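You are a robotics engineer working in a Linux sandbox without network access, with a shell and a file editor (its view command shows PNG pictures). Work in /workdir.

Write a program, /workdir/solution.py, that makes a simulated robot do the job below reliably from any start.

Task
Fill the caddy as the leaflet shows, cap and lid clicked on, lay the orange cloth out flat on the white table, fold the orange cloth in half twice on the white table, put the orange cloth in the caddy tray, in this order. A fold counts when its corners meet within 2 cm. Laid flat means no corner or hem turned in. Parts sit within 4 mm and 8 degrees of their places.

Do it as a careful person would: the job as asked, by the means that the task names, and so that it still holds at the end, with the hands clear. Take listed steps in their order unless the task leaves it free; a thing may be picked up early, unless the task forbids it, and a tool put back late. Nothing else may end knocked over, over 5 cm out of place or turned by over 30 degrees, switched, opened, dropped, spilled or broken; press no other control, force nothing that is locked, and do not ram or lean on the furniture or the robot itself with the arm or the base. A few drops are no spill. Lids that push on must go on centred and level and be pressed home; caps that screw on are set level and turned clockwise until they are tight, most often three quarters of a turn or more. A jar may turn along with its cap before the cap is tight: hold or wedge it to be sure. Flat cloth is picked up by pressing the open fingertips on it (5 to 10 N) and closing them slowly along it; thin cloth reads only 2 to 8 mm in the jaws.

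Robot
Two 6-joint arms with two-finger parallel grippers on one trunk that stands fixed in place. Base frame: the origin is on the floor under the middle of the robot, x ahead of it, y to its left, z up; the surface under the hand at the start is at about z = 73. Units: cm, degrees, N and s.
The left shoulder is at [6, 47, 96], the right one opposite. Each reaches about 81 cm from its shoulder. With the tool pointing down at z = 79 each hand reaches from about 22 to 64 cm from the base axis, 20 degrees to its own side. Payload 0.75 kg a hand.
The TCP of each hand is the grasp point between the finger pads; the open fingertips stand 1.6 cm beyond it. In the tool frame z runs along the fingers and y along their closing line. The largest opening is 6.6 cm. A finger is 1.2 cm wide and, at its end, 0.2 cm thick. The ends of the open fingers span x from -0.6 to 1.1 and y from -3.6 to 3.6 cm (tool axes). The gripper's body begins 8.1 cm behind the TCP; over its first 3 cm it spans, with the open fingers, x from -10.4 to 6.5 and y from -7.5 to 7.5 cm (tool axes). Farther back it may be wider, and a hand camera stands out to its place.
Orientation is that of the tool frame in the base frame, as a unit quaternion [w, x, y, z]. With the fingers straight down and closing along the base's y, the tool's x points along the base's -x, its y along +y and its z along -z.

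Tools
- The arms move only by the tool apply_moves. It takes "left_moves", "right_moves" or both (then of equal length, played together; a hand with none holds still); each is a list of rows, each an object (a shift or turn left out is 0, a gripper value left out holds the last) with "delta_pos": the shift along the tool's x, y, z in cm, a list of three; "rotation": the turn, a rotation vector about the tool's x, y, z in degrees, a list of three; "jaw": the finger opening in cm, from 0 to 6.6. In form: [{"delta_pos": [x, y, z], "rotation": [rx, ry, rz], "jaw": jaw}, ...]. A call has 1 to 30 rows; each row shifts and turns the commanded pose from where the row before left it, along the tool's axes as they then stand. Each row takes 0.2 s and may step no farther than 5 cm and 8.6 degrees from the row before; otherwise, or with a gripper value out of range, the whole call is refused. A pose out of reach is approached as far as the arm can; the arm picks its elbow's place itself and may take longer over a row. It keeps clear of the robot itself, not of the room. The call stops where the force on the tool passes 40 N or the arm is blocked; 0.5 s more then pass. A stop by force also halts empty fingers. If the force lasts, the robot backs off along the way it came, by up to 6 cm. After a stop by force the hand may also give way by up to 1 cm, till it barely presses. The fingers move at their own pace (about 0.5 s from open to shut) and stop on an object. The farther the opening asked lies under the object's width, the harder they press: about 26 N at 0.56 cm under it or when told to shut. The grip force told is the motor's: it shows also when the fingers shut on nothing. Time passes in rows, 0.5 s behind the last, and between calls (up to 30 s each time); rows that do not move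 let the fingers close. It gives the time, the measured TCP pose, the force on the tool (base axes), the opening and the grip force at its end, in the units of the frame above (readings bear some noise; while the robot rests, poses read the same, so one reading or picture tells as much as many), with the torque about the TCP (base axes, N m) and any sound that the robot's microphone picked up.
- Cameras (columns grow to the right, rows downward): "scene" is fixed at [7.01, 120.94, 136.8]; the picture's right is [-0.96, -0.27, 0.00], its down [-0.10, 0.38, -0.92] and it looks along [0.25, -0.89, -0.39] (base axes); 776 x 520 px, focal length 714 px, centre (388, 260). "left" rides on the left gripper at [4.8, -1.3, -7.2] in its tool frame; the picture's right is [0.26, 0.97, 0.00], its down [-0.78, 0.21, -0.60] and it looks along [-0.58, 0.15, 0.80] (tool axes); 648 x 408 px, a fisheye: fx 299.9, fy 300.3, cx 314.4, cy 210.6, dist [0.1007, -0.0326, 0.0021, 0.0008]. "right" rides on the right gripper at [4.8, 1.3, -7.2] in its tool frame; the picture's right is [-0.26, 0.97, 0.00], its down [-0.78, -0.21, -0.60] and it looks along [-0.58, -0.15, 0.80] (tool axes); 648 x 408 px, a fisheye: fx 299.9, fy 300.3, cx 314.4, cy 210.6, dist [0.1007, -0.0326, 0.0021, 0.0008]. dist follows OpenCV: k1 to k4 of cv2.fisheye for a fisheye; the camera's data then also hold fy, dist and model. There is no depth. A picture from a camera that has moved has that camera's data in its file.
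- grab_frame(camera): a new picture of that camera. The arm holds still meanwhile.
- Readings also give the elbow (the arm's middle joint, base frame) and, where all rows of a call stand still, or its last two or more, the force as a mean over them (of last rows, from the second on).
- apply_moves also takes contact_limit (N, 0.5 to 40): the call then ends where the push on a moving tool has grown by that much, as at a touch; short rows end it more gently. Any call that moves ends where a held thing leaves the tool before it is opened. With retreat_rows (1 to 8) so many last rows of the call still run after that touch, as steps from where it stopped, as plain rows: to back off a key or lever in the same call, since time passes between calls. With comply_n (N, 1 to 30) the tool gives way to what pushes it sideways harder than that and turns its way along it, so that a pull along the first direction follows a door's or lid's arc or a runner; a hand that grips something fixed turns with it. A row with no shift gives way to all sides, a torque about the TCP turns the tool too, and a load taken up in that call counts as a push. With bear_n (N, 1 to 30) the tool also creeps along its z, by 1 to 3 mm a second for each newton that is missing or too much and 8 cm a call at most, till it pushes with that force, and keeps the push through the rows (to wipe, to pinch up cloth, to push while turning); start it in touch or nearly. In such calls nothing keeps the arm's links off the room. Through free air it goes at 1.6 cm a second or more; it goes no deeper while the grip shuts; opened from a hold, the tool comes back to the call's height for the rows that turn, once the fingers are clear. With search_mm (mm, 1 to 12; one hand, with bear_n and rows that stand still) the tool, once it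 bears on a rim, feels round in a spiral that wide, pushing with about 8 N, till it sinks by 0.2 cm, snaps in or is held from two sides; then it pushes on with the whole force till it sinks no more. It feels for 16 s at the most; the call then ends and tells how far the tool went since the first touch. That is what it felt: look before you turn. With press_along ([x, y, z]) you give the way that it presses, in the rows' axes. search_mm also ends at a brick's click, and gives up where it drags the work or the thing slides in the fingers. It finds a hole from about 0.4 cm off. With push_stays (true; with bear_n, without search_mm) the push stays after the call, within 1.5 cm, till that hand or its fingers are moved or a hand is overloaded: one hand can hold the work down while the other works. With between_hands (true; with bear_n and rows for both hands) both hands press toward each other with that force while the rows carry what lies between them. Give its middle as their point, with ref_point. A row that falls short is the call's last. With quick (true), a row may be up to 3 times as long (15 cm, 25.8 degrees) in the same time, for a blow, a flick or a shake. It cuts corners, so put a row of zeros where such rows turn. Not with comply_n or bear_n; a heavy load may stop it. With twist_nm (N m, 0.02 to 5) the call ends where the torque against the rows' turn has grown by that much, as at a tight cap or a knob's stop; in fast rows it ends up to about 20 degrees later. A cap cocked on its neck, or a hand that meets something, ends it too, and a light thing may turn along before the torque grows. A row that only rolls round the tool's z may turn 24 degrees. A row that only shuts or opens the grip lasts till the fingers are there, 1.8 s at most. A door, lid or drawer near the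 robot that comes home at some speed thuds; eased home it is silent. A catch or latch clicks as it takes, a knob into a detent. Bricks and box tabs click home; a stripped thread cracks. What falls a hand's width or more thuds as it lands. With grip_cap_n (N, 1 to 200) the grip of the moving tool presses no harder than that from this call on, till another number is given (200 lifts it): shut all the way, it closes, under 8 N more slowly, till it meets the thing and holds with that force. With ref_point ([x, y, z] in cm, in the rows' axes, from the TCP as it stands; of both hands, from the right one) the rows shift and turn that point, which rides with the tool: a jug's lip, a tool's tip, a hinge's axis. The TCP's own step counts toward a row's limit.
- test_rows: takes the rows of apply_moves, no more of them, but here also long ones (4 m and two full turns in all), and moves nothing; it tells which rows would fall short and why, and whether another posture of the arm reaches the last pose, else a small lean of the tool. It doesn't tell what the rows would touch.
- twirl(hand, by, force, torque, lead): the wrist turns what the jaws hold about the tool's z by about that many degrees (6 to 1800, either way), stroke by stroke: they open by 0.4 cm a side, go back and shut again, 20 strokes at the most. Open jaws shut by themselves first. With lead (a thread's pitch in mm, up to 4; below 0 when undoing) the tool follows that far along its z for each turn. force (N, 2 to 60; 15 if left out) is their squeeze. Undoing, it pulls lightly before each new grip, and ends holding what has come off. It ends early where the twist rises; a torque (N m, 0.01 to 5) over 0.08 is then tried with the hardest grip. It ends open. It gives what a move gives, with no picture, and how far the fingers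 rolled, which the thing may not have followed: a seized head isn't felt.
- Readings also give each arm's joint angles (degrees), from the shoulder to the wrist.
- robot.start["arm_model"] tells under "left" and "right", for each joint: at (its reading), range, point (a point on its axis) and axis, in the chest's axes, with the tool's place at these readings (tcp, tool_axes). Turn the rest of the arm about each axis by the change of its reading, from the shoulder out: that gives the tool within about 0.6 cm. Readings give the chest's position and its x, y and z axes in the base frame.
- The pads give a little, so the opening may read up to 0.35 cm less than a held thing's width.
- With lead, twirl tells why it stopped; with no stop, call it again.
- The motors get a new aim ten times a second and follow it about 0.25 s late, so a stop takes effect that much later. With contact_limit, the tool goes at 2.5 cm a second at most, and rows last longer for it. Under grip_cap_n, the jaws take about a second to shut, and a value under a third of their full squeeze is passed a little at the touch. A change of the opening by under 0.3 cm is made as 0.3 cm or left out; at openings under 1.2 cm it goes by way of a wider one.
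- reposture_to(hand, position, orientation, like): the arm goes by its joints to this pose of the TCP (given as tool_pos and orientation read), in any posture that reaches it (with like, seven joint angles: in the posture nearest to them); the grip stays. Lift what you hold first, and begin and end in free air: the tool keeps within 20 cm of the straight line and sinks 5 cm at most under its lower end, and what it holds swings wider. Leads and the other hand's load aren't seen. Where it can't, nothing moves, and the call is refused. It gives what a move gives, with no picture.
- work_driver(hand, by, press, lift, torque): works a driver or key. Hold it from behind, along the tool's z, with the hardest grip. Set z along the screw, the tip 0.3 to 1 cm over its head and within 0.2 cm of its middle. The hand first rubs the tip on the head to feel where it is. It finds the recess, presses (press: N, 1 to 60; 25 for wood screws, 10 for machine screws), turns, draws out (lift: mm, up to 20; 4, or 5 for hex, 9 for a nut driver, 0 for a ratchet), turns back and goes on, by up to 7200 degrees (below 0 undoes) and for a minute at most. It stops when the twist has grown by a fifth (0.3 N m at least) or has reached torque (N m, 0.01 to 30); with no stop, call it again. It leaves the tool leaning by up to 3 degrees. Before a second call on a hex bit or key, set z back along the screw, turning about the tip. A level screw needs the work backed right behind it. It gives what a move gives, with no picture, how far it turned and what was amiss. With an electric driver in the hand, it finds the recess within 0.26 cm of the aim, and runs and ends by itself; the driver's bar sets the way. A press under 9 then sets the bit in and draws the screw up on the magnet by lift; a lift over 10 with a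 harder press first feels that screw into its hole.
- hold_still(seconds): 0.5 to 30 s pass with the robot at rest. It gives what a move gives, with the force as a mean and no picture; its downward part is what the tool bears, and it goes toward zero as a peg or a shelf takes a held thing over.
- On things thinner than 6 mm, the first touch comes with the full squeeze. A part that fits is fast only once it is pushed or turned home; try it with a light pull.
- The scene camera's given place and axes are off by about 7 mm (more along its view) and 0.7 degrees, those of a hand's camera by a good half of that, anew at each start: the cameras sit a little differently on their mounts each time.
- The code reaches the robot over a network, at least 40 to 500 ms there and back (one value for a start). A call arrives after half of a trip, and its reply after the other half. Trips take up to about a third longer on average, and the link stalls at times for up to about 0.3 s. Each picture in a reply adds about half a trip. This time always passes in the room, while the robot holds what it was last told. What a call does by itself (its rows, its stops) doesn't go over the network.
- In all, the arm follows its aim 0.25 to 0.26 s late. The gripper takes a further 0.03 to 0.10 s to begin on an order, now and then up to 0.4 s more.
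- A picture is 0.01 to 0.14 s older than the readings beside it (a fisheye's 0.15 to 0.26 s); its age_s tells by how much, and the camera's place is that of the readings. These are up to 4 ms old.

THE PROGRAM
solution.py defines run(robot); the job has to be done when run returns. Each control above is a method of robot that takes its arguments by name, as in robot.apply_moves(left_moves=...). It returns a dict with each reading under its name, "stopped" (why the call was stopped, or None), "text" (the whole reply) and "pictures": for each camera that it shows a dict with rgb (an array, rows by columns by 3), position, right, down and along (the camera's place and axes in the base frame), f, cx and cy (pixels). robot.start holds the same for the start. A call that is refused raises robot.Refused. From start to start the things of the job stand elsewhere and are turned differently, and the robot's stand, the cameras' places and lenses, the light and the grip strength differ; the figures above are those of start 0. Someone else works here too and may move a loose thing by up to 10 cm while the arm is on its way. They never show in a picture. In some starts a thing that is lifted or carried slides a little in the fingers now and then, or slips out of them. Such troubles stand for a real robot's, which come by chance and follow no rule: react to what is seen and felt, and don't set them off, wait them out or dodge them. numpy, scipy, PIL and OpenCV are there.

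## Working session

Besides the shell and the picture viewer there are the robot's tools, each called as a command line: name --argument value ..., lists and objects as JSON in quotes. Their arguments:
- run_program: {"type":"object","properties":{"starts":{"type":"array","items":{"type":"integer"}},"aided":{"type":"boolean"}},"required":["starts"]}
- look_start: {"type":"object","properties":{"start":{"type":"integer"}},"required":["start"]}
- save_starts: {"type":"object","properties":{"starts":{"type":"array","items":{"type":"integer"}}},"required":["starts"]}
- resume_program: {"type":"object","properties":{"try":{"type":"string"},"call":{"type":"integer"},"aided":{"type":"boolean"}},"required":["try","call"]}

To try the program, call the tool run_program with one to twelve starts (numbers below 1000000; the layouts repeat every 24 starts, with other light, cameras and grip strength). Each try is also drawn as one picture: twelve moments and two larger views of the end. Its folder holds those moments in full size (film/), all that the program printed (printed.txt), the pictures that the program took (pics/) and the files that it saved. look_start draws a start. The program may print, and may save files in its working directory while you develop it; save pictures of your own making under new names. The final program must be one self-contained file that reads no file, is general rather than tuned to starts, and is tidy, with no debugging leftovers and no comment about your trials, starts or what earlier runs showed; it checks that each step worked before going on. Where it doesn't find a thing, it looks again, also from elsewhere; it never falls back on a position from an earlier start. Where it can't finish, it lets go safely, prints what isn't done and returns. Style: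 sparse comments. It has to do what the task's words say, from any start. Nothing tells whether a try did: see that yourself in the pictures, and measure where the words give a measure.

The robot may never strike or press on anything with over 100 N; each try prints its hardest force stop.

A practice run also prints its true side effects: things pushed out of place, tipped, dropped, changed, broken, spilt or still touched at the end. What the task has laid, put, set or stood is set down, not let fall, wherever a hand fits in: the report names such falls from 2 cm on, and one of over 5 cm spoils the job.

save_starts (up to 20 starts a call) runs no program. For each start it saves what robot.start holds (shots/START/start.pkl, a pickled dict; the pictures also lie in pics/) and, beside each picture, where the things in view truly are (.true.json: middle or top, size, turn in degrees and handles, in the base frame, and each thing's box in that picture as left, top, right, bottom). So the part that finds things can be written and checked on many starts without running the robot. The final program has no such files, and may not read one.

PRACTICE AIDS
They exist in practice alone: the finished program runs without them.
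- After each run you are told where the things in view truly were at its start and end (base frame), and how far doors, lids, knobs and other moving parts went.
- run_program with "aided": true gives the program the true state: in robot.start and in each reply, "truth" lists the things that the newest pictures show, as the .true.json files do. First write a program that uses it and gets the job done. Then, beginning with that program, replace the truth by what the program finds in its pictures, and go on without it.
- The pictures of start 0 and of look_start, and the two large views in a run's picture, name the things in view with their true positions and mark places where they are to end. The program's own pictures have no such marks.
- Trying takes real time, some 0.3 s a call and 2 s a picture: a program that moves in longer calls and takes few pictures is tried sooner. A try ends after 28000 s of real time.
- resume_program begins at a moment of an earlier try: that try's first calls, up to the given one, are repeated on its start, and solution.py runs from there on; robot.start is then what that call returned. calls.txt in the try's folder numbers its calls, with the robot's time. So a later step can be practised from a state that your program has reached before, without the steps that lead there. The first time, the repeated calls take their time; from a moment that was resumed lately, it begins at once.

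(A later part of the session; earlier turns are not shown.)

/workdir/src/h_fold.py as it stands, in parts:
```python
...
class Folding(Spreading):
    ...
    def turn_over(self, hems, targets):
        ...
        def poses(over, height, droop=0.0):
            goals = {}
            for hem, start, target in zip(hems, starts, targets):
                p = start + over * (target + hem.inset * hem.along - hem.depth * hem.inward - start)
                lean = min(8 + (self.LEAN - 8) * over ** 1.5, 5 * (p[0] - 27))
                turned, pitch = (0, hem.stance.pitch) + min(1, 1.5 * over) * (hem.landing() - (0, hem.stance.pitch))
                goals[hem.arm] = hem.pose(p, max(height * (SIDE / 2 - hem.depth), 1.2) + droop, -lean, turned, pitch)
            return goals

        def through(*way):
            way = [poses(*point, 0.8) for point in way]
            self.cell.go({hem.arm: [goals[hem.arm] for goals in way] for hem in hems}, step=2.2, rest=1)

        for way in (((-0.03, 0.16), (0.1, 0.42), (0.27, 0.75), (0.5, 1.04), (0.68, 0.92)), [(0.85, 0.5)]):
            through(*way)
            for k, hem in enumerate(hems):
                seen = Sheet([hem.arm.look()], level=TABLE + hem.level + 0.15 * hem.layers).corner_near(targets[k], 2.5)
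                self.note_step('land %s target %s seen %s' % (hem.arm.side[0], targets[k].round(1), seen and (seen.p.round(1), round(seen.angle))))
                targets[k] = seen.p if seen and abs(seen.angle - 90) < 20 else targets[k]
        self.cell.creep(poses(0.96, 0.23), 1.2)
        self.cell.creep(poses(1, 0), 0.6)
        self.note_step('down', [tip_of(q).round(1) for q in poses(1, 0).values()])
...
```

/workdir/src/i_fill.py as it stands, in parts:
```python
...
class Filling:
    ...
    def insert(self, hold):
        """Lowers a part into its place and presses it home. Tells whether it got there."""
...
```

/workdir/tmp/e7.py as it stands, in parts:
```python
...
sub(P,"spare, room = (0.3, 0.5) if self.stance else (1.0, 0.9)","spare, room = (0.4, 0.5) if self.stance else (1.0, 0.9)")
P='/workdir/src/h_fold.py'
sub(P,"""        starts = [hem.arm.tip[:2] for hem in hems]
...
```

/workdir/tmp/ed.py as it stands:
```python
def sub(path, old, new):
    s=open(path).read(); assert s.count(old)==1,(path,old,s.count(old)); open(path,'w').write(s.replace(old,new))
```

```bash
cd /workdir && cat src/e_cell.py src/f_sheet.py exp/common.py exp/clothlog.py exp/g1.py exp/h1.py; cat tmp/mock.py
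```

```text
# ---------------------------------------------------------------- the work place

BENCH = (16.5, 83.0)  # front edge and top of the robot's own stand


class Cell(Rig):
    """The arms, and the caddy by which their readings are corrected."""

    def __init__(self, robot):
        super().__init__(robot)
        self.caddy, self.parts, self.fixtures = None, make_parts(), []
        self.views = [arm.placed(View(robot.start['pictures'][arm.side])) for arm in self.arms]

    def home(self, arm):
        return pose(arm.shoulder + vec(25, -3 * arm.sign, 4), 0)

    def park(self, *arms):
        ways = {arm: [raised(arm.aim, max(0, 92 - arm.aim[2])), self.home(arm)]
                for arm in arms if norm(arm.aim - self.home(arm)) > 3}
        if ways:
            self.go(ways, step=4.8)

    def look_from(self, arm, q, jaw=6.6):
        """A picture from high up, with the other arm out of the way."""
        self.park(*[other for other in self.arms if other is not arm and abs(other.now[1] - q[1]) < 45])
        arm.fly(raised(arm.aim, max(0, 92 - arm.aim[2])), arm.eased(q), jaw=jaw)
        return arm.look()

    def facing(self, arm, p, target):
        """A pose at p that has the target in the open part of the picture."""
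        yaw = arm.azimuth(p) + np.clip(wrap(heading(target - p) - arm.azimuth(p)), -150, 150)
        lean = math.degrees(math.atan2(norm((target - p)[:2]) + 4.8, p[2] + 7.2 - target[2])) - 20
        return pose(p, yaw, np.clip(lean, -15, 45) * toward(yaw))

    def adjust(self, views):
        """Fits the caddy's place and the offsets of all joints to views that were each placed by the caddy."""
        caddy, rows = self.caddy, views[0].grey.shape[0]
        usual = [np.linalg.inv(arm.levers(arm.shoulder + vec(42, 0, -8), attitude(0))) for arm in self.arms]

        def place(x):
            caddy.origin, caddy.R = at(x, TABLE), turn([0, 0, x[2]])
            errors = x[3:].reshape(-1, 6)
            for arm, to_joints, error in zip(self.arms, usual, errors):
                arm.offsets = to_joints @ error
            for view, error in zip(views, errors[2:]):
                view.arm.reckon(view, error)

        def edges(x):
            place(x)
            kept, signs = zip(*map(caddy.edges_seen, views))

            def image(x):
                place(x)
                return np.concatenate([view.pixels(caddy.world(caddy.pairs[keep])) + (0, k * rows)
                                       for k, (view, keep) in enumerate(zip(views, kept))])

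            return np.concatenate(signs), image

        x = np.r_[caddy.origin[:2], caddy.yaw, np.zeros(12), np.ravel([view.arm.error_in(view) for view in views])]
        prior = np.r_[x[:3], 0 * x[3:]], np.r_[9, 9, 20, ([0.2] * 3 + [2] * 3) * 2, ([0.1] * 3 + [0.15] * 3) * len(views)]
        x, share, _ = fit_edges(np.vstack([view.grey for view in views]), edges, x, prior, (3, 5, 4, 3, 2, 2), 5)
        place(x)
        self.fit_note = share, x
        return share > 0.7 and np.abs(x[15:]).max() < 0.6

    def sight(self, view, used):
        """Adds a view to those that the calibration rests on, if it shows the caddy."""
        caddy = self.caddy or Caddy.guess(view)
        share, count = caddy.locate(view.arm.reckon(view), 1.5 if used and view.arm is self.left else 3, 3.5, 8)
        if share > 0.65 and count > 80:
            self.caddy = caddy
            used.append(view)
            return self.adjust(used)
        return False

    def calibrate(self):
        for y in (-25, -40, -12):
            self.caddy, used = None, []
            if y != -25 or not self.sight(self.views[1], used):
                self.views.append(self.look_from(self.right, pose(vec(32, y, 108), 0)))
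                if not self.sight(self.views[-1], used):
                    continue
            middle, good = self.caddy.world([2, 0, 0]), []
            for arm, p in ((self.right, middle + vec(-17, -11, 31)), (self.right, middle + vec(-8, 0, 21)),
                           (self.right, middle + vec(-17, 19, 29)), (self.left, vec(30, max(middle[1] + 22, -8), 102))):
                self.views.append(self.look_from(arm, self.facing(arm, p, middle)))
                good.append(self.sight(self.views[-1], used))
            if good[-1] and len(used) > 3:
                for view in self.views:
                    view.arm.reckon(view)
                return
        raise Trouble('the cameras could not be set by the caddy')

    def set_caddy(self, caddy):
        self.caddy = caddy
        for part in self.parts:
            if part.placed:
                part.base = caddy.place_of(part, part.seat)

    def find_caddy(self, arm, hold=None):
        """Looks for the caddy from high up, wherever it stands now."""
        middle = self.caddy.world([2, 0, 0])
        for offset in ((-15, 0, 31), (-15, 12, 33), (-15, -12, 33)):
            view = self.look_from(arm, self.facing(arm, middle + offset, middle), None if hold else 6.6)
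            if hold:
                hold.part.hide(view, *hold.world())
            seen = Caddy.guess(view).seen_in(view, 3, 2.5, 8)
            if seen and seen.share > 0.55:
                return self.set_caddy(Caddy(seen.origin, seen.yaw))
        raise Trouble('the caddy was not found')

    def free_table(self, views):
        """Front, back, right and left bound of the bare table beside the caddy. What lies beyond is kept clear of."""
        right = self.caddy.world([(x, Caddy.HALF, 0) for x in (-Caddy.HALF, Caddy.END)])[:, 1].max()
        xs, ys = np.arange(19, 80, 0.25), np.arange(right + 2, 45, 0.5)
        grid = np.dstack([*np.meshgrid(xs, ys, indexing='ij'), np.full((len(xs), len(ys)), TABLE)])
        steps, green, printed = [], False, False
        for view in views:
            px = view.pixels(grid)
            hue, saturation, value = np.moveaxis(sample(view.hsv, px, cv2.INTER_NEAREST), -1, 0)
            seen = ndimage.binary_erosion(view.sees(px), iterations=3, border_value=1)
            plain = seen & ~ndimage.binary_dilation(saturation > 0.3, iterations=6)
            shade = np.log(sample(view.rgb, px) + 10)
            steps.append(np.where(plain, np.abs(np.roll(shade, 2, 0) - np.roll(shade, -2, 0)).max(-1), np.nan))
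            green = green | seen & (np.abs(hue - 75) < 30) & (saturation > 0.3)
            printed = printed | plain & (value < 0.7 * ndimage.maximum_filter(value, (7, 1)))
        step = np.ma.median(np.ma.masked_invalid(np.hstack(steps)[3:80]), 1).filled(0)
        lines = (step == ndimage.maximum_filter1d(step, 9)) & (step >= 0.5 * (step.max() + np.median(step)))
        self.room_note = step
        front = xs[3:80][lines].max() + 1.2
        back = grid[printed & (grid[..., 0] > front + 36), 0].min(initial=80) - 3
        labels, _ = ndimage.label(ndimage.binary_opening(green, iterations=2) & (grid[..., 0] < back) & (grid[..., 0] > front))
        large = (labels > 0) & (np.bincount(labels.ravel())[labels] > 200) & (grid[..., 1] > right + 20)
        left = grid[large, 1].min(initial=45)
        self.fixtures += [(back + 1 + z / 2, y, TABLE + z, 1) for y in np.arange(right - 20, 40, 2) for z in range(0, 27, 2)]
        self.fixtures += [(x, left + 2 + z / 2, TABLE + z, 2) for x in np.arange(front + 12, back, 2) for z in range(0, 8, 2)]
        return front, back, right, left

    def obstacles(self, but=None):
        """What a hand may run into, as balls."""
        caddy, edge = self.caddy, Caddy.HALF - 0.2
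        balls = [(BENCH[0] - 2, y, BENCH[1] - 2, 4.5) for y in range(-60, 60, 2)]
        balls += [(*caddy.world([*p, 1.7]), 0.5) for u in np.linspace(-edge, edge, 20) for e in (-edge, edge)
                  for p in ((u, e), (e, u))]
        balls += [(*caddy.world([x + r * math.cos(a), y + r * math.sin(a), top - 0.4]), 0.4)
                  for x, y, _, r, top in Caddy.SOCKETS.values() for a in np.arange(0, 6.2, 0.5)]
        balls += [ball for part in self.parts if part is not but and part.base is not None for ball in part.balls()]
        return np.array(balls + self.fixtures)


# ---------------------------------------------------------------- the cloth as seen from above

SIDE = 27.0


def across(v):
    return vec(-v[1], v[0])


def angle_between(a, b):
    return abs(wrap(heading(a) - heading(b)))


def line_through(points):
    middle = points.mean(0)
    along = np.linalg.svd(points - middle, full_matrices=False)[2][0]
    return middle, along * np.sign(along @ (points[-1] - points[0]))


class Corner:
    """A convex corner of an outline. Its sides lead ahead and back along the outline and stay straight for runs."""

    def __init__(self, outline, index):
        self.index, self.sides, self.runs, middles = index, [], [], []
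        for way in (1, -1):
            points = outline[(index + way * np.arange(len(outline) // 2)) % len(outline)]
            end = 14
            for _ in range(4):
                middle, along = line_through(points[3:min(max(end - 3, 14), 40)])
                end = 3 + int(np.argmax(np.r_[np.abs((points[3:] - middle) @ across(along)) > 0.7, True]))
            middles.append(middle)
            self.sides.append(along)
            self.runs.append(norm(points[end - 1] - points[0]))
        self.angle = angle_between(*self.sides)
        self.p = outline[index]
        meet = middles[0] + self.sides[0] * np.linalg.lstsq(np.column_stack(self.sides), middles[1] - middles[0], None)[0][0]
        self.blunt = norm(meet - self.p)
        if self.blunt < 1.2:
            self.p = meet
        self.trueness = math.exp(-((self.angle - 88) / 18) ** 2 - (self.blunt / 1.2) ** 2) * min(1, min(self.runs) / 6)


class Sheet:
    """The cloth's outline. Each later group of views overrides the earlier ones where it sees."""
    CELL, STEP, LOW = 0.2, 0.25, vec(18, -62)

    def __init__(self, *groups, level=TABLE + 0.15):
        grid = self.LOW + self.CELL * np.moveaxis(np.indices((290, 580)), 0, -1)
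        points = np.dstack([grid, np.full(grid.shape[:2], level)])
        shown = np.full(grid.shape[:2], np.nan, np.float32)
        for views in groups:
            least = np.fmin.reduce([self.cloth_in(view, points) for view in views])
            shown = np.where(np.isnan(least), shown, least)
        self.groups, self.unseen = groups, np.isnan(shown)
        labels, n = ndimage.label(cv2.morphologyEx((shown > 0.42).view(np.uint8), cv2.MORPH_OPEN, np.ones((3, 3), np.uint8)))
        sizes = np.bincount(labels.ravel(), minlength=2)[1:]
        self.found = sizes.max() * self.CELL ** 2 > 12
        self.corners, self.whole = [], False
        if not self.found:
            return
        self.mask = ndimage.binary_fill_holes(labels == 1 + sizes.argmax())
        self.mask |= (shown > 0.42) & ndimage.binary_dilation(self.mask, iterations=3)
        self.whole = not (ndimage.binary_dilation(self.mask, iterations=2) & ~self.mask & self.unseen).any()
        self.area = self.mask.sum() * self.CELL ** 2
        self.middle = grid[self.mask].mean(0)
        self.inside = np.float32(self.CELL * np.where(self.mask, ndimage.distance_transform_edt(self.mask) - 0.5,
                                                      0.5 - ndimage.distance_transform_edt(~self.mask)))
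        contours = cv2.findContours(self.mask.view(np.uint8), cv2.RETR_EXTERNAL, cv2.CHAIN_APPROX_NONE)[0]
        ring = self.LOW + self.CELL * ndimage.gaussian_filter1d(max(contours, key=len)[:, 0, ::-1] * 1.0, 1, 0, mode='wrap')
        if cv2.contourArea(np.float32(ring), True) < 0:
            ring = ring[::-1]
        ring = np.vstack([ring, ring[:1]])
        along = np.r_[0, np.cumsum(np.linalg.norm(np.diff(ring, axis=0), axis=1))]
        self.outline = np.column_stack([np.interp(np.arange(0, along[-1], self.STEP), along, c) for c in ring.T])
        ahead, back = np.roll(self.outline, -9, 0) - self.outline, self.outline - np.roll(self.outline, 9, 0)
        bend = wrap(np.degrees(np.arctan2(ahead[:, 1], ahead[:, 0]) - np.arctan2(back[:, 1], back[:, 0])))
        peaks = (bend > 28) & (bend == ndimage.maximum_filter1d(bend, 15, mode='wrap'))
        self.corners = [Corner(self.outline, k) for k in np.flatnonzero(peaks)]

    @staticmethod
    def cloth_in(view, points):
        """How orange each point looks; not a number where something dark or the picture's edge hides it."""
        hue, saturation, value = np.moveaxis(view.hsv, -1, 0)
        orange = saturation * np.clip(2 - np.abs(wrap(hue - COLOURS['orange'][0])) / 9, 0, 1)
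        dark = cv2.dilate(((value < 0.42) & (saturation < 0.3)).view(np.uint8), np.ones((5, 5), np.uint8)) > 0
        px = view.pixels(points)
        hidden = (sample(dark.view(np.uint8), px, cv2.INTER_NEAREST) > 0) | ~view.sees(px)
        return np.where(hidden, np.nan, sample(np.float32(orange), px))

    def depth(self, points):
        """How far points lie inside the outline."""
        return sample(self.inside, ((np.asarray(points) - self.LOW) / self.CELL)[..., ::-1])

    def between(self, a, b):
        """The outline from one corner ahead to another."""
        return np.roll(self.outline, -a.index, 0)[:(b.index - a.index) % len(self.outline) + 1]

    def corner_near(self, p, within):
        near = [c for c in self.corners if norm(c.p - p) < within]
        return min(near, key=lambda c: norm(c.p - p) + abs(c.angle - 88) / 30, default=None)

    def quad(self):
        """The four corners that span most of the cloth, anticlockwise, and how far the outline strays from them."""
        if len(self.corners) < 4:
            return None, 99.0
        best = max(itertools.combinations(self.corners, 4), key=lambda cs: cv2.contourArea(np.float32([c.p for c in cs])))
        stray = max(np.abs((self.between(a, b) - a.p) @ across(unit(b.p - a.p))).max()
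                    for a, b in zip(best, best[1:] + best[:1]))
        return np.array([c.p for c in best]), stray

import pickle, time, os


class Logged:
    def __init__(self, robot):
        self._r = robot; self.start = robot.start; self.Refused = robot.Refused
        self._f = open('log.pkl', 'wb'); self.n = 0; self.t0 = time.time(); self.last = robot.start; self.truth = {}
        self._dump('start', {}, robot.start)
    def _dump(self, name, kw, r):
        r = dict(r)
        for t in r.get('truth') or []: self.truth[t['name']] = t
        if r.get('pictures'):
            r['pictures'] = {c: dict(p, rgb=None) for c, p in r['pictures'].items()}
        pickle.dump((self.n, name, kw, r, time.time() - self.t0), self._f); self._f.flush()
    def __getattr__(self, name):
        fn = getattr(self._r, name)
        def call(**kw):
            r = fn(**kw); self.n += 1; self.last = r
            self._dump(name, kw, r)
            if r.get('stopped') or 'out of reach' in r['text']: note(self.n, 'STOP', (r.get('stopped') or '')[:90] or [l for l in r['text'].split(chr(10)) if 'out of reach' in l][0][:120])
            return r
        return call

np.set_printoptions(precision=2, suppress=True, linewidth=170)
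START = int(os.getcwd().split('start')[-1]) if 'start' in os.getcwd() else -1
_notes = open('notes.txt', 'w')
def note(*a):
    print(*[round(float(x), 2) if isinstance(x, (float, np.floating)) else x for x in a], file=_notes, flush=True)


def cloth(robot):
    t = robot.truth['orange cloth']
    return np.array(t['own_corners']), t


def spread_of(robot):
    C = cloth(robot)[0]; return np.array(sorted(norm(C[i] - C[j]) for i in range(4) for j in range(i))).round(1)


def dump_state(c, **more):
    st = dict(arms={a.side: {k: v for k, v in vars(a).items() if k not in ('rig', 'mount')} for a in c.arms},
              mounts={a.side: vars(a.mount) for a in c.arms}, caddy=vars(c.caddy), truth=c.robot.truth, n=c.robot.n,
              parts=[(p.base, p.placed, p.foot, p.hidden) for p in c.parts],
              cell={k: v for k, v in vars(c).items() if k not in ('robot', 'left', 'right', 'arms', 'caddy', 'parts', 'views')}, **more)
    pickle.dump(st, open('state%03d.pkl' % c.robot.n, 'wb'))


def restore(robot, path):
    st = pickle.load(open(path, 'rb'))
    c = object.__new__(Cell); c.robot = robot; vars(c).update(st['cell']); c.views = []
    for side in ('left', 'right'):
        a = object.__new__(Arm); vars(a).update(st['arms'][side]); a.rig = c
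        a.mount = object.__new__(Mount); vars(a.mount).update(st['mounts'][side])
        setattr(c, side, a)
    c.arms = (c.left, c.right); c.caddy = Caddy(); vars(c.caddy).update(st['caddy']); c.parts = make_parts()
    for p, s in zip(c.parts, st['parts']): p.base, p.placed, p.foot, p.hidden = s
    for k, t in st['truth'].items(): robot.truth.setdefault(k, t)
    robot.n = st['n']
    return c, st


def clear_parts(c):
    o = c.caddy.origin; last = None
    for n in ['screen spray', 'putty tin', 'spray cap', 'putty lid']:
        t = c.robot.truth.get(n)
        if t is None or t['centre'][1] < o[1] + 9.5: continue
        p = vec(*t['centre']); z = 77 if n == 'screen spray' else 73.2
        arm = c.right if p[1] < 0 else c.left
        if last not in (None, arm): c.park(last)
        last = arm
        q = arm.tip_at(at(p, z)); arm.go(raised(q, 14), raised(q, 3), q, jaw=6.6, step=4.8); arm.jaw(0, rest=1)
        g = arm.tip_at(vec(o[0] - 24.5, p[1], z + 14), None)
        arm.go(raised(q, 12), g, step=4.8); arm.jaw(6.6)

def plan_pic(v, x=(20, 66), y=(-32, 36), cell=0.16):
    g = np.stack(np.meshgrid(np.arange(x[1], x[0], -cell), np.arange(y[1], y[0], -cell), indexing='ij'), -1)
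    px = v.pixels(np.dstack([g, np.full(g.shape[:2], 73.2)]))
    im = sample(v.rgb / v.white * 215, px); ok = v.sees(px)
    return np.clip(im, 0, 255)[:, :, ::-1], ok, lambda p: tuple(int(round(a)) for a in ((y[1] - p[1]) / cell, (x[1] - p[0]) / cell))


class Enough(Exception): pass


class Watched(Folding):
    k = 0; im = None; LIMIT = 99; PICS = False
    def save(self):
        if self.im is not None: cv2.imwrite('s%02d.png' % self.k, self.im)
    def dump(self):
        dump_state(self.cell, work={k: v for k, v in vars(self).items() if k not in ('cell', 'left', 'right', 'views', 'im', 'f')})
    def survey(self):
        S = super().survey(); robot = self.cell.robot
        y = round(S.middle[1])
        a, oa, f = plan_pic(self.views[-1][0], y=(y - 23, y + 23))
        self.im = np.ascontiguousarray(a.astype(np.uint8)); self.f = f; self.k += 1
        txt = ''; q, stray = S.quad()
        if self.k == 1: note('ROOM', self.front, self.right_end, self.left_end)
        shape = '' if q is None else 'sides %s diag %s stray %.1f' % (np.linalg.norm(q - np.roll(q, 1, 0), axis=1).round(1), np.linalg.norm(q - np.roll(q, 2, 0), axis=1)[:2].round(1), stray)
        if 'orange cloth' in robot.truth:
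            C, t = cloth(robot); txt = '%.2f' % t['lies_open']
            for i, p in enumerate(C): cv2.circle(self.im, f(p), 3, [(255, 0, 0), (255, 255, 0), (255, 0, 255), (255, 255, 255)][i], -1 if p[2] < 73.22 else 1)
            note(robot.n, 'SURVEY', self.k, 'area', S.area / 729, 'open', txt, C.round(1).ravel(), spread_of(robot), shape if S.area > 0.8 * 729 else '')
        else: note(robot.n, 'SURVEY', self.k, 'area', S.area / 729, shape)
        for c in S.corners: cv2.circle(self.im, f(c.p), 1, (0, 200, 0), -1)
        cv2.putText(self.im, '%d/%d a%.2f %s' % (START, self.k, S.area / 729, txt), (4, 14), 0, .5, (0, 0, 255), 1)
        self.save(); self.dump(); pickle.dump(S, open('sheet%02d.pkl' % self.k, 'wb')) if False else None
        if self.k > self.LIMIT and S.area > 0.3 * 729: raise Enough()
        return S
    def note_grasp(self, g, attempt):
        arm = g.arm; s = g.stance; line = toward(s.q[3] + 90) * s.opening / 2; t = arm.tip[:2]
        note(self.cell.robot.n, ' ', type(g).__name__, arm.side[0], attempt, 'corner', g.corner.round(1), 'off', (arm.tip - tip_of(s.q)).round(1), 'yaw', round(s.q[3]), 'skew', s.skew, 'pitch', s.pitch,
             'op', s.opening, *(('depth', g.depth, 'inset', g.inset, 'level', g.level) if isinstance(g, Hem) else ()), 'GAP', arm.gap)
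        col = ((0, 0, 0) if isinstance(g, Pinch) else (200, 0, 0)) if arm.gap > 0.07 else (0, 0, 255)
        cv2.line(self.im, self.f(t + line), self.f(t - line), col, 2); cv2.putText(self.im, '%.2f' % arm.gap, self.f(t + (1.5, 2)), 0, .35, col, 1); self.save()
    def note_step(self, label, *a):
        c = self.cell; shown = label.split()[0] in self.PICS if self.PICS else False
        if shown: min(c.arms, key=lambda x: (x.gap > 2, x.sign)).look()
        fresh = (shown or label.startswith('land')) and 'orange cloth' in c.robot.truth
        note(c.robot.n, '  ', label, *a, *['%s %s %.2f' % (x.side[0].upper(), x.tip.round(1), x.gap) for x in c.arms if x.gap < 2], '|', ' '.join(str(p) for p in cloth(c.robot)[0]) if fresh else '')
    def shake_out(self, sheet):
        note('  SHAKE'); return super().shake_out(sheet)


def run(robot):
    robot = Logged(robot)
    import traceback
    try:
        c = Cell(robot)
        c.calibrate()
        sh, x = c.fit_note
        note('caddy', c.caddy.origin[:2], c.caddy.yaw, sh, x[3:15].round(1), np.abs(x[15:]).max())
        try:
            Filling(c).fill(); note(robot.n, 'FILLED', robot.last['time'])
        except Exception:
            note(traceback.format_exc()); c.right.jaw(6.6); c.park(*c.arms); clear_parts(c)
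        w = Watched(c); w.LIMIT = 9; w.PICS = ('hang', 'top', 'down')
        w.finish()
        c.right.go(c.right.viewing(c.caddy.origin, 30, 0), jaw=6.6, rest=1); c.right.look()
        note('END', c.caddy.local(cloth(robot)[0]).ravel(), spread_of(robot))
    except Exception:
        note(traceback.format_exc())


def resumed(robot, path):
    c, st = restore(robot, path)
    w = Watched(c); vars(w).update(st['work']); w.im = None
    return c, w


def run(robot):
    robot = Logged(robot)
    try:
        c, w = resumed(robot, '/workdir/runs/033_start16/state258.pkl'); w.PICS = ('down', 'stow'); w.LIMIT = 99
        sheet = w.survey()
        if w.folded(sheet, SIDE):
            w.second_fold(sheet)
            sheet = w.survey()
            w.folded(sheet, SIDE / 2)
            w.stow(sheet)
            c.right.go(c.right.viewing(c.caddy.origin, 30, 0), jaw=6.6, rest=1); c.right.look()
            note('END', c.caddy.local(cloth(robot)[0]).ravel(), spread_of(robot))
    except Exception:
        import traceback; note(traceback.format_exc())
from dev import *
import time
class Mock:
    class Refused(Exception): pass
    def __init__(s):
        s.start=pickle.load(open('shots/3/start.pkl','rb')); s.r={k:v for k,v in s.start.items() if k.startswith(('left_','right_'))}; s.n=0; s.worst={}; s.label=''; s.rows=0
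    def apply_moves(s,**kw):
        tr={}
        for side in ('left','right'):
            p=vec(*s.r[side+'_tool_pos']); w,x,y,z=s.r[side+'_orientation']; R=Rotation.from_quat([x,y,z,w]).as_matrix(); arm=getattr(s.cell,side)
            for row in kw.get(side+'_moves',[]):
                assert norm(row.get('delta_pos',[0]))<=5 and norm(row.get('rotation',[0]))<=8.6
                p=p+R@np.array(row.get('delta_pos',[0,0,0.])); R=R@turn(row.get('rotation',[0,0,0.]))
                tr.setdefault(side,[]).append(arm.as_pose(p,R))
                if 'jaw' in row: assert 0<=row['jaw']<=6.6; s.r[side+'_finger_gap']=max(0.18,row['jaw'])
                if 'bear_n' not in kw:
                    q=arm.as_pose(p,R); o=s.worst.setdefault(s.label,[9,9,0,9]); o[0]=min(o[0],arm.spare(q)); o[1]=min(o[1],clearance(q,s.r[side+'_finger_gap'],s.balls)); o[2]=max(o[2],norm(q[4:]))
            if 'bear_n' in kw and side+'_moves' in kw: p[2]+=73-tip_of(arm.as_pose(p,R))[2]; arm.command=(p,R)
            s.r[side+'_tool_pos']=p.tolist(); s.r[side+'_orientation']=np.roll(Rotation.from_matrix(R).as_quat(),1).tolist()
        o=s.worst.setdefault(s.label,[9,9,0,9]); k=max(map(len,tr.values()))
        for a,b in zip(*[tr.get(a.side,[a.now]*k) for a in s.cell.arms]): 
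            m=clearance(a,1,hand_balls(b)); o[3]=min(o[3],m)
            if m<0 and len(sys.argv)>2: print('      HIT',s.label,s.n,a.round(),b.round(),round(m,1))
        s.n+=1; s.rows+=max(len(kw.get(k,[])) for k in ('left_moves','right_moves')); return dict(s.r,text='',stopped=None)
POLY=[None]
def fake(view,points):
    m=np.zeros(points.shape[:2],np.uint8); cv2.fillPoly(m,[np.int32((POLY[0]-Sheet.LOW)[:,::-1]/Sheet.CELL*16)],1,8,4); return np.float32(m)
Sheet.cloth_in=staticmethod(fake); Arm.look=lambda s:None; Arm.SAG=np.zeros(6); Arm.PLAY=np.zeros(6); Cell.find_caddy=lambda *a:None
def rect(x0,x1,y0,y1): return np.array([(x0,y0),(x1,y0),(x1,y1),(x0,y1)],float)
def setup(tx,ty):
    rb=Mock(); c=Cell(rb); rb.cell=c; c.caddy=Caddy((tx,ty),0)
    for p in c.parts: p.placed=True
    c.set_caddy(c.caddy); front=tx-20.5; back=front+37; left=ty+66
    c.fixtures += [(back + 1 + z / 2, y, TABLE + z, 1) for y in np.arange(ty-10, 40, 2) for z in range(0, 27, 2)]
    c.fixtures += [(x, left + 2 + z / 2, TABLE + z, 2) for x in np.arange(front + 12, back, 2) for z in range(0, 8, 2)]+[(tx-15,ty+4,74,2.2)]
    rb.balls=c.obstacles(); w=Folding(c); w.front,w.right_end,w.left_end=front,ty+9.5,left; c.park(*c.arms)
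    return rb,c,w
def d(g): return '%s%s y%d s%d p%d'%(type(g).__name__[0],g.arm.side[0],g.stance.q[3],g.stance.skew,g.stance.pitch)
if __name__=='__main__':
  for tx,ty in ((45.3,-20),(45.3,-25),(45.3,-40),(50.3,-25),(50.3,-30)):
    rb,c,w=setup(tx,ty); f=w.front; y=w.centre_for(27); t0=time.time(); print('tray',tx,ty,'y',y)
    G=[]; Handling.note_grasp=lambda s,g,a:G.append(d(g))
    yy=w.centre_for(38)
    for name,poly in (('tri',np.array([(f+24,yy+18.5),(f+24,yy-18.5),(f+5,yy)])),('square',rect(f+2.5,f+29.5,y-13.5,y+13.5)),('side tuck',rect(f+2.5,f+29.5,y-9,y+13.5)),('side tuck r',rect(f+2.5,f+29.5,y-13.5,y+9)))[:int(sys.argv[1])]:
        POLY[0]=poly; rb.label='survey'; S=w.survey(); w.doubtful=f+27; rb.label=name
        g=next((p for p in w.pairs(S,0) if w.plan(p)),None)
        if g is None: print('  ',name,'NO PLAN'); continue
        w.take(g); real=w.holding
        span=norm(g[0].corner-g[1].corner)-3.4; w.holding=lambda gs:norm(c.left.tip-c.right.tip)<span+0.3 or sys._getframe(1).f_code.co_name!='spread' or sys._getframe(1).f_lineno>L0
        import inspect; src,l0=inspect.getsourcelines(Spreading.spread); L0=l0+5
        w.spread(g); w.holding=real; print('  ',name,G,[x.corner.round() for x in g],round(g[0].spin)); G.clear()
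    n=f+1.6
    POLY[0]=rect(n,n+27,y-13.5,y+13.5); rb.label='survey'; S=w.survey(); rb.label='fold1'; r=w.first_fold(S); print('   flat',w.is_flat(S),bool(r))
    if r: w.turn_over(*r)
    POLY[0]=rect(n,n+13.2,y-13.5,y+13.5); rb.label='survey'; S=w.survey(); rb.label='slide'
    sl=w.slide
    def slide(start,yaw,goal,by):
        sl(start,yaw,goal,by); POLY[0]=rect(goal[0]-13.5,goal[0]+13.5,goal[1]-6.6,goal[1]+6.6); rb.label='fold2'; print('    slide',goal,round(yaw),round(by))
    w.slide=slide
    print('   ',w.folded(S,27),w.second_fold(S))
    m=POLY[0].mean(0); POLY[0]=rect(m[0]-12.5,m[0]+0.5,m[1]-6.6,m[1]+6.6); rb.label='survey'; S=w.survey(); rb.label='stow'; print('   ',w.folded(S,13.5),w.stow(S),G)
    print('   ',{k:np.round(v,1).tolist() for k,v in rb.worst.items()},rb.rows,round(time.time()-t0))
```

```bash
cd /workdir && python - <<'E'
import sys; sys.path.insert(0,'tmp')
from ed import sub
sub('src/h_fold.py',"lean = min(8 + (self.LEAN - 8) * over ** 1.5, 5 * (p[0] - 27))","lean = min(8 + (self.LEAN - 8) * over ** 1.5, 5 * (p[0] - 27))")
sub('src/h_fold.py',"(((-0.03, 0.16), (0.1, 0.42)","(((0, 0.16), (0.1, 0.42)")
E
./mk.sh src/[a-i]_*.py && cat mk.sh && cat tmp/dev.py && time python tmp/mock.py 0 v
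```

```text
1962 solution.py
#!/bin/bash
# usage: mk.sh file...  -> solution.py
cd /workdir; cat "$@" > solution.py; python3 -m py_compile solution.py && rm -rf __pycache__ && wc -l solution.py
import sys,glob,json,pickle,os
sys.path.insert(0,'/workdir/tmp')
from mont import mont
for _f in sorted(glob.glob('/workdir/src/[a-z]_*.py')): exec(compile(open(_f).read(),_f,'exec'))
np.set_printoptions(precision=2,suppress=True,linewidth=170)
def pic(run,n,cam):
    c=json.load(open(f'{run}/pics/{n:03d}_{cam}.json')); c['rgb']=cv2.imread(f'{run}/pics/{n:03d}_{cam}.png')[:,:,::-1]; return c
def log(run):
    f=open(run+'/log.pkl','rb');o=[]
    while True:
        try:o.append(pickle.load(f))
        except Exception: return o
def shots(run,cam=None):
    """(n,cam,picture,last readings,truth) for each picture of a run"""
    files=sorted(glob.glob(run+'/pics/*.png'),key=lambda f:int(os.path.basename(f).split('_')[0]));o=[];last=None
    js=[(f,json.load(open(f[:-3]+'json'))) for f in files]; k=0
    for e in log(run):
        r=e[3]
        if 'left_tool_pos' in r: last=r
        for c,p in (r.get('pictures') or {}).items():
            m=[i for i,(f,j) in enumerate(js) if f.endswith(c+'.png') and np.allclose(j['position'],p['position']) and j['age_s']==p['age_s']]
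            if not m: continue
            f=js.pop(m[0])[0]
            if cam and c!=cam: continue
            o.append((int(os.path.basename(f).split('_')[0]),c,dict(p,rgb=cv2.imread(f)[:,:,::-1]),last,{t['name']:t for t in r.get('truth',[])}))
    return o
def canvas(v,sc=1.5,g=0.75):
    return cv2.resize(np.clip((v.rgb[:,:,::-1]/255.)**g*290,0,255).astype(np.uint8),None,fx=sc,fy=sc,interpolation=cv2.INTER_CUBIC)
def dots(im,px,sc=1.5,col=(0,255,0),r=1):
    for q in np.reshape(px,(-1,2)):
        if np.all(np.abs(q)<5000): cv2.circle(im,tuple(np.int32(((q+.5)*sc-.5)*16)),int(r*16),col,-1,cv2.LINE_AA,4)
def gn(res,x,its=3,c=1.0,nrob=None):
    x=np.array(x,float)
    for _ in range(its):
        r=res(x);J=np.column_stack([(res(x+1e-4*e)-r)/1e-4 for e in np.eye(len(x))]);d=np.zeros(len(x))
        for _ in range(6):
            m=r+J@d;w=1/(1+(m/c)**2)
            if nrob is not None:w[nrob:]=1
            H=J.T@(w[:,None]*J);d=-np.linalg.solve(H,J.T@(w*r))
        x=x+d
    return x,res(x),np.sqrt(np.diag(np.linalg.inv(H)))
def views_of(run, cams=('left','right'), aided_cal=True):
    """views of a run with the calibration redone from the true caddy"""
    class R0: pass
    L=log(run); rb=R0(); rb.start=L[0][3]; rig=Rig(rb); out=[]; done=set()
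    for n,cam,p,r,T in shots(run):
        if cam not in cams: continue
        arm=getattr(rig,cam); arm.read(r); v=arm.placed(View(p)); v.n=n; v.cam=cam; v.T=T
        if cam not in done and 'caddy tray' in T and (cam=='right' or n>0):
            t=T['caddy tray']; cad=Caddy(t['top'][:2],t['yaw']+90); b=v.R,v.p
            if cad.locate(v,v.tool_p,1.0,3.5,8)[0]>0.45: arm.correct(v); arm.shift*=0; done.add(cam)
            else: v.R,v.p=b
        out.append(v)
    return out
def plan_pic(v,x=(18,72),y=(-35,45),cell=0.2):
    g=np.stack(np.meshgrid(np.arange(x[1],x[0],-cell),np.arange(y[1],y[0],-cell),indexing='ij'),-1)
    px=v.pixels(np.dstack([g,np.full(g.shape[:2],73.2)]))
    im=sample(v.rgb/v.white*210,px)*(0.3+0.7*v.sees(px))[...,None]
    return np.ascontiguousarray(np.clip(im,0,255).astype(np.uint8)[:,:,::-1]), lambda p:np.stack([(y[1]-np.asarray(p)[...,1])/cell,(x[1]-np.asarray(p)[...,0])/cell],-1)
def resumed_views(run, state):
    """views of a resumed run, placed with the calibration in a state file"""
    st=pickle.load(open(state,'rb')); arms={}
    for side in ('left','right'):
        a=object.__new__(Arm); vars(a).update(st['arms'][side]); a.mount=object.__new__(Mount); vars(a.mount).update(st['mounts'][side]); arms[side]=a
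    out=[]
    for n,cam,p,r,T in shots(run):
        if cam=='scene' or r is None: continue
        a=arms[cam]; a.read(r); v=a.placed(View(p)); v.n=n; v.cam=cam; v.T=T; v.gap=a.gap; out.append(v)
    return out
tray 45.3 -20 y 9.5
   flat True True
    slide [38.8  2.5] 0 -90
    True True
    True True ['Hl y-89 s0 p0', 'Hr y80 s-10 p24', 'Hl y89 s0 p-12', 'Hr y-100 s-10 p-20', 'Hr y90 s0 p8']
    {'': [6.1, 9.0, 1.2, 9.0], 'survey': [1.1, 3.6, 21.7, 2.3], 'fold1': [1.2, 0.5, 25.3, 1.8], 'slide': [3.7, 6.2, 12.3, 9.0], 'fold2': [1.0, 0.3, 27.2, 2.7], 'stow': [1.1, 3.7, 28.7, 9.0]} 410 2
tray 45.3 -25 y 4.5
   flat True True
    slide [38.8  0. ] 0 -90
    True True
    True True ['Hl y-89 s0 p0', 'Hr y90 s0 p16', 'Hl y90 s0 p-20', 'Hr y-100 s-10 p-12', 'Hr y90 s0 p0']
    {'': [6.1, 9.0, 1.2, 9.0], 'survey': [2.8, 3.6, 20.6, 3.4], 'fold1': [1.3, 0.4, 22.8, 2.6], 'slide': [4.9, 6.2, 12.3, 9.0], 'fold2': [0.8, 0.5, 25.8, 2.8], 'stow': [1.1, 3.7, 28.7, 9.0]} 403 2
tray 45.3 -40 y 1.0
   flat True True
    slide [38.8  0. ] 0 -90
    True True
    True True ['Hl y-89 s0 p0', 'Hr y90 s0 p12', 'Hl y90 s0 p-20', 'Hr y-100 s-10 p-12', 'Hr y90 s0 p0']
    {'': [6.1, 9.0, 1.2, 9.0], 'survey': [0.8, 3.6, 20.6, 3.4], 'fold1': [1.2, 0.4, 22.8, 1.8], 'slide': [4.9, 6.1, 12.3, 9.0], 'fold2': [0.8, 0.5, 25.7, 2.8], 'stow': [1.1, 3.7, 28.7, 9.0]} 410 2
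tray 50.3 -25 y 4.5
   flat True True
    slide [41.  0.] 0 -90
    True True
    True True ['Hl y-89 s0 p12', 'Hr y50 s-40 p20', 'Hl y90 s0 p-32', 'Hr y-110 s-20 p-16', 'Hr y90 s0 p4']
    {'': [6.1, 9.0, 1.2, 9.0], 'survey': [2.8, 3.8, 26.5, 2.7], 'fold1': [1.0, 1.5, 26.5, 2.1], 'slide': [3.5, 9.0, 12.6, 9.0], 'fold2': [1.0, 1.5, 33.0, 2.5], 'stow': [0.8, 3.6, 28.7, 9.0]} 407 2
tray 50.3 -30 y 1.0
   flat True True
    slide [41.  0.] 0 -90
    True True
    True True ['Hl y-89 s0 p24', 'Hr y80 s-10 p20', 'Hl y90 s0 p-32', 'Hr y-110 s-20 p-16', 'Hr y90 s0 p4']
    {'': [6.1, 9.0, 1.2, 9.0], 'survey': [2.2, 3.8, 26.0, 3.2], 'fold1': [0.9, 1.5, 28.1, 2.5], 'slide': [3.5, 9.0, 12.8, 9.0], 'fold2': [0.9, 1.5, 33.0, 2.2], 'stow': [0.8, 3.6, 28.7, 9.0]} 408 2
real	0m9.728s
user	0m9.738s
sys	0m0.192s
```

```bash
cd /workdir && ./mk.sh src/[a-i]_*.py exp/common.py exp/clothlog.py exp/h1.py
```

```text
2106 solution.py
```

resume_program --try "033_start16" --call 258 --aided true

```text
start 16: the program ran to its end; ended at 554 s after 67 calls; force stops 0; side effects: none; picture: runs/037_start16/film.png
truly, at the start (base frame, cm): screen spray middle [39.3, -8.4, 77.8], turned 169.0 degrees; dust brush middle [29.3, -40.8, 79.1], turned -86.0 degrees; putty tin middle [28.6, -49.4, 74.8], turned 105.0 degrees; spray cap middle [35.4, -26.9, 74.5], turned -126.0 degrees; putty lid middle [33.4, -14.6, 73.6], turned 94.0 degrees; orange cloth middle [52.8, -12.6, 74.7], its own corners [[43.6, -7.6, 73.1], [46.2, -14.8, 73.1], [59.7, -20.9, 73.1], [50.9, -5.0, 73.1]], 25% lying open; white table top [56.8, 13.0, 73.0], turned -90.0 degrees; caddy tray top [45.3, -40.0, 73.6], turned -90.0 degrees; brush stand middle [29.3, -40.8, 74.2], turned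 -86.0 degrees; cleaning caddy middle [48.2, -40.0, 74.8], turned -90.0 degrees; leaflet middle [74.4, -22.7, 86.3], turned -92.0 degrees
truly, at the end (base frame, cm): screen spray middle [57.6, -34.0, 78.4], turned 63.0 degrees; dust brush middle [57.7, -40.0, 79.1], turned 19.0 degrees; putty tin middle [57.7, -45.8, 75.4], turned 2.0 degrees; spray cap middle [57.6, -34.0, 82.3], turned -179.0 degrees; putty lid middle [57.7, -45.8, 77.1], turned 120.0 degrees; orange cloth middle [44.8, -36.5, 74.4], its own corners [[51.2, -30.4, 75.9], [50.6, -30.5, 76.1], [51.1, -31.8, 76.9], [50.9, -33.2, 75.9]], 25% lying open; white table top [56.8, 13.0, 73.0], turned -90.0 degrees; caddy tray top [45.3, -40.0, 73.6], turned -90.0 degrees; brush stand middle [29.4, -40.7, 74.2], turned -86.0 degrees; cleaning caddy middle [48.2, -40.0, 74.8], turned -90.0 degrees; green t-shirt middle [50.2, 34.1, 76.5], its own corners (two of the hem, then the upper outer ends) [[52.6, 28.1, 73.1], [47.9, 33.2, 73.1], [51.2, 44.9, 73.1], [54.1, 36.6, 73.1]], the middle of its top edge [52.4, 35.7, 80.7], 17% lying open; folded green t-shirt middle [43.3, 66.2, 76.1], turned -89.0 degrees; folded green t-shirt middle [44.1, 66.7, 74.0], turned -91.0 degrees; leaflet middle [74.4, -22.7, 86.3], turned -92.0 degrees
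```

```bash
cd /workdir && cat runs/037_start16/notes.txt; ls runs/037_start16/pics; cat tmp/mr.py
```

```text
260 SURVEY 7 area 0.5 open 0.50 [ 24.5 -10.5  73.1  25.3  -9.9  73.8  29.1  15.7  73.4  29.2  16.2  73.2] [ 0.5  1.2 25.9 26.4 26.6 27.1] 
260    box 28.27 x 13.51 fill 0.963 | 
264    slide0 [33.1  2.4 73.2] [-9.7 10.5 -1.7] | 
266    slide1 [38.6 -0.5 73.3] [-104.2   -2.4  -14.8] | 
269 SURVEY 8 area 0.5 open 0.51 [24.6  7.8 73.1 25.3  7.1 73.8 51.   8.  73.4 51.5  8.1 73.1] [ 0.6  1.2 25.7 26.2 26.4 26.9] 
269    box 27.63 x 13.72 fill 0.963 | 
280   Hem l 0 corner [51.8  8.3] off [-1.  -0.3  0.3] yaw 91 skew 0 pitch -12 op 3.4 depth 2.85 inset 1.63 level 0.11 GAP 0.24
280   Hem r 0 corner [52.8 -5. ] off [-1.   0.7  0.7] yaw -99 skew -10 pitch -16 op 3.4 depth 3.36 inset 1.66 level 0.6 GAP 0.0
288   Hem r 1 corner [52.5 -3.4] off [-1.2  0.8  0.8] yaw -89 skew 0 pitch -20 op 4.25 depth 4.03 inset 1.7 level 0.58 GAP 0.26
290    land l target [28.   8.3] seen None L [37.3  6.7 81.9] 0.24 R [37.8 -2.7 80.7] 0.26 | [27.   6.1 73.1] [27.8  5.5 73.8] [37.7  8.1 81.8] [37.6  8.3 82.1]
291    land r target [28.3 -5.4] seen (array([28.7, -7.3]), 80) L [37.3  6.7 81.9] 0.24 R [37.8 -2.7 80.7] 0.26 | [27.   6.1 73.1] [27.8  5.5 73.8] [37.7  8.1 81.8] [37.6  8.3 82.1]
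293    land l target [28.   8.3] seen (array([27.1,  6.1]), 89) L [33.7  5.8 78.9] 0.24 R [34.7 -4.1 77.2] 0.26 | [27.   6.1 73.1] [27.8  5.5 73.8] [34.1  7.2 78.9] [34.1  7.4 79. ]
294    land r target [28.7 -7.3] seen (array([28.7, -7.6]), 63) L [33.7  5.8 78.9] 0.24 R [34.7 -4.1 77.2] 0.26 | [27.   6.1 73.1] [27.8  5.5 73.8] [34.1  7.2 78.9] [34.1  7.4 79. ]
297    down [array([30. ,  4.5, 74.3]), array([32.7, -5.5, 74.8])] L [30.1  4.3 74.1] 0.24 R [32.6 -5.2 74.5] 0.26 | [26.1  4.9 73.1] [26.6  4.2 73.6] [30.5  5.7 74.2] [30.4  5.9 74.3]
301 SURVEY 9 area 0.24 open 0.24 [26.1  4.9 73.1 26.5  4.3 73.3 27.2  5.3 74.4 28.7  5.  74.6] [0.7 1.5 1.6 1.7 2.6 3. ] 
301    box 14.32 x 13.01 fill 0.949 | 
311   Hem r 0 corner [40.6 -6.1] off [-0.4  0.2  0.5] yaw 101 skew 0 pitch 4 op 4.6 depth 3.21 inset 7.2 level 0.22 GAP 1.01
313    stow up R [39.3 -3.8 80.9] 0.90 | [39.4  5.1 73.1] [39.   4.6 73.3] [39.2  5.2 74.6] [39.9  3.3 75. ]
315    stow R [ 45.3 -20.4  78.4] 0.22 | [49.7 -9.7 73.1] [ 49.1 -10.   73.3] [49.6 -9.6 74.7] [ 49.6 -12.1  75.1]
317    stow R [ 45.5 -31.1  78. ] 0.22 | [ 50.4 -20.2  73.1] [ 49.8 -20.4  73.3] [ 50.3 -20.1  74.7] [ 50.1 -22.6  75.1]
319    stow R [ 45.7 -39.   77.6] 0.22 | [ 52.  -28.6  74.1] [ 51.5 -28.6  74.4] [ 52.1 -28.2  75.9] [ 51.5 -31.8  77.2]
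321    stow R [ 45.3 -42.2  74.5] 0.33 | [ 51.2 -30.3  75.9] [ 50.6 -30.5  76.1] [ 51.1 -31.8  77. ] [ 50.8 -33.2  75.9]
END [ 5.5  10.1   2.9   4.9  10.    3.1   5.4   8.7   3.9   5.21  7.3   2.9 ] [0.6 1.6 1.7 1.7 2.7 2.8]
300_right.json
300_right.png
302_right.json
302_right.png
311_right.json
311_right.png
315_left.json
315_left.png
316_right.json
316_right.png
321_left.json
321_left.png
322_right.json
322_right.png
326_right.json
326_right.png
330_right.json
330_right.png
333_left.json
333_left.png
334_right.json
334_right.png
336_left.json
336_left.png
337_right.json
337_right.png
341_right.json
341_right.png
345_right.json
345_right.png
348_right.json
348_right.png
351_right.json
351_right.png
355_right.json
355_right.png
358_right.json
358_right.png
360_right.json
360_right.png
362_right.json
362_right.png
364_right.json
364_right.png
366_right.json
366_right.png
370_right.json
370_right.png
import sys; sys.path.insert(0,'/workdir/tmp')
from dev import *
# usage: mr.py cols scale crop|- run:n,lo-hi  (pictures by logged call number)
cols,sc,crop=int(sys.argv[1]),float(sys.argv[2]),sys.argv[3]; ims=[]
for a in sys.argv[4:]:
    run,ns=a.split(':'); d='runs/'+run
    G=[e for e in log(d) if e[1]=='grab_frame']
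    files=sorted([f for f in glob.glob(d+'/pics/*.png') if not os.path.basename(f).startswith('000')],key=lambda f:int(os.path.basename(f).split('_')[0]))
    files=files[len(files)-len(G):]; calls=[e[0] for e in G]
    for n in ns.split(','):
        if '-' in n: lo,hi=map(int,n.split('-')); ks=[k for k,c in enumerate(calls) if lo<=c<=hi]
        else: ks=[int(np.argmin([abs(c-int(n)) for c in calls]))]
        for k in ks:
            im=cv2.imread(files[k])
            if 'scene' in files[k]: im=cv2.resize(im[100:406,150:636],(648,408))
            if crop!='-':
                x0,y0,x1,y1=map(int,crop.split(',')); im=im[y0:y1,x0:x1]
            im=np.ascontiguousarray(np.clip((im/255.)**0.85*262,0,255).astype(np.uint8)); cv2.putText(im,run.split('start')[-1]+':'+str(calls[k])+files[k].split('_')[-1][0],(5,20),0,.7,(0,160,0),2); ims.append(im)
mont(ims,'tmp/m.png',cols,sc)
```

View /workdir/runs/037_start16/film.png

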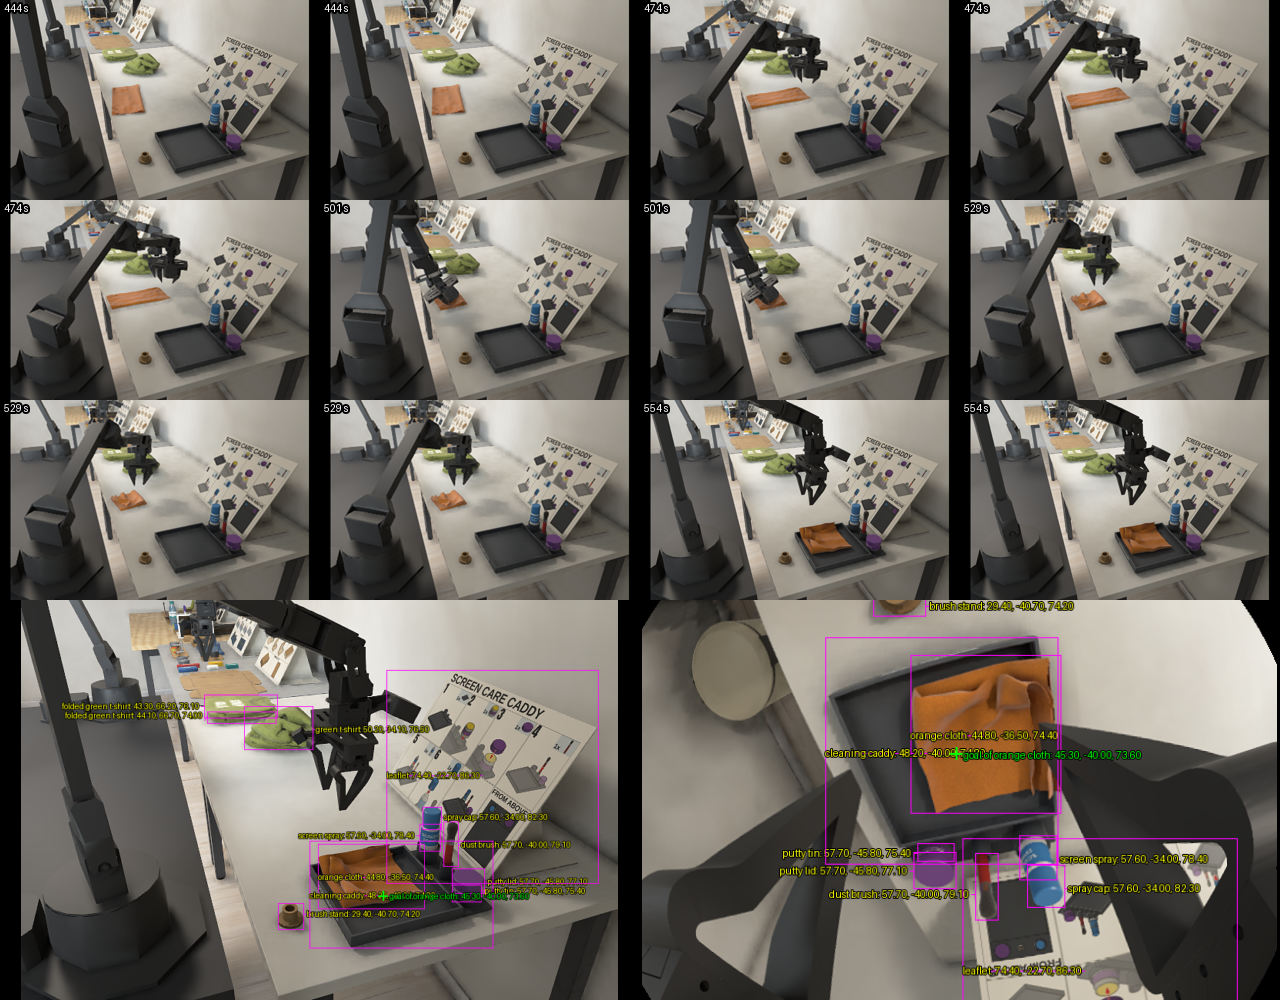

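```bash
cd /workdir && python tmp/mr.py 4 0.72 - 037_start16:269-330
```

```text
(no output)
```

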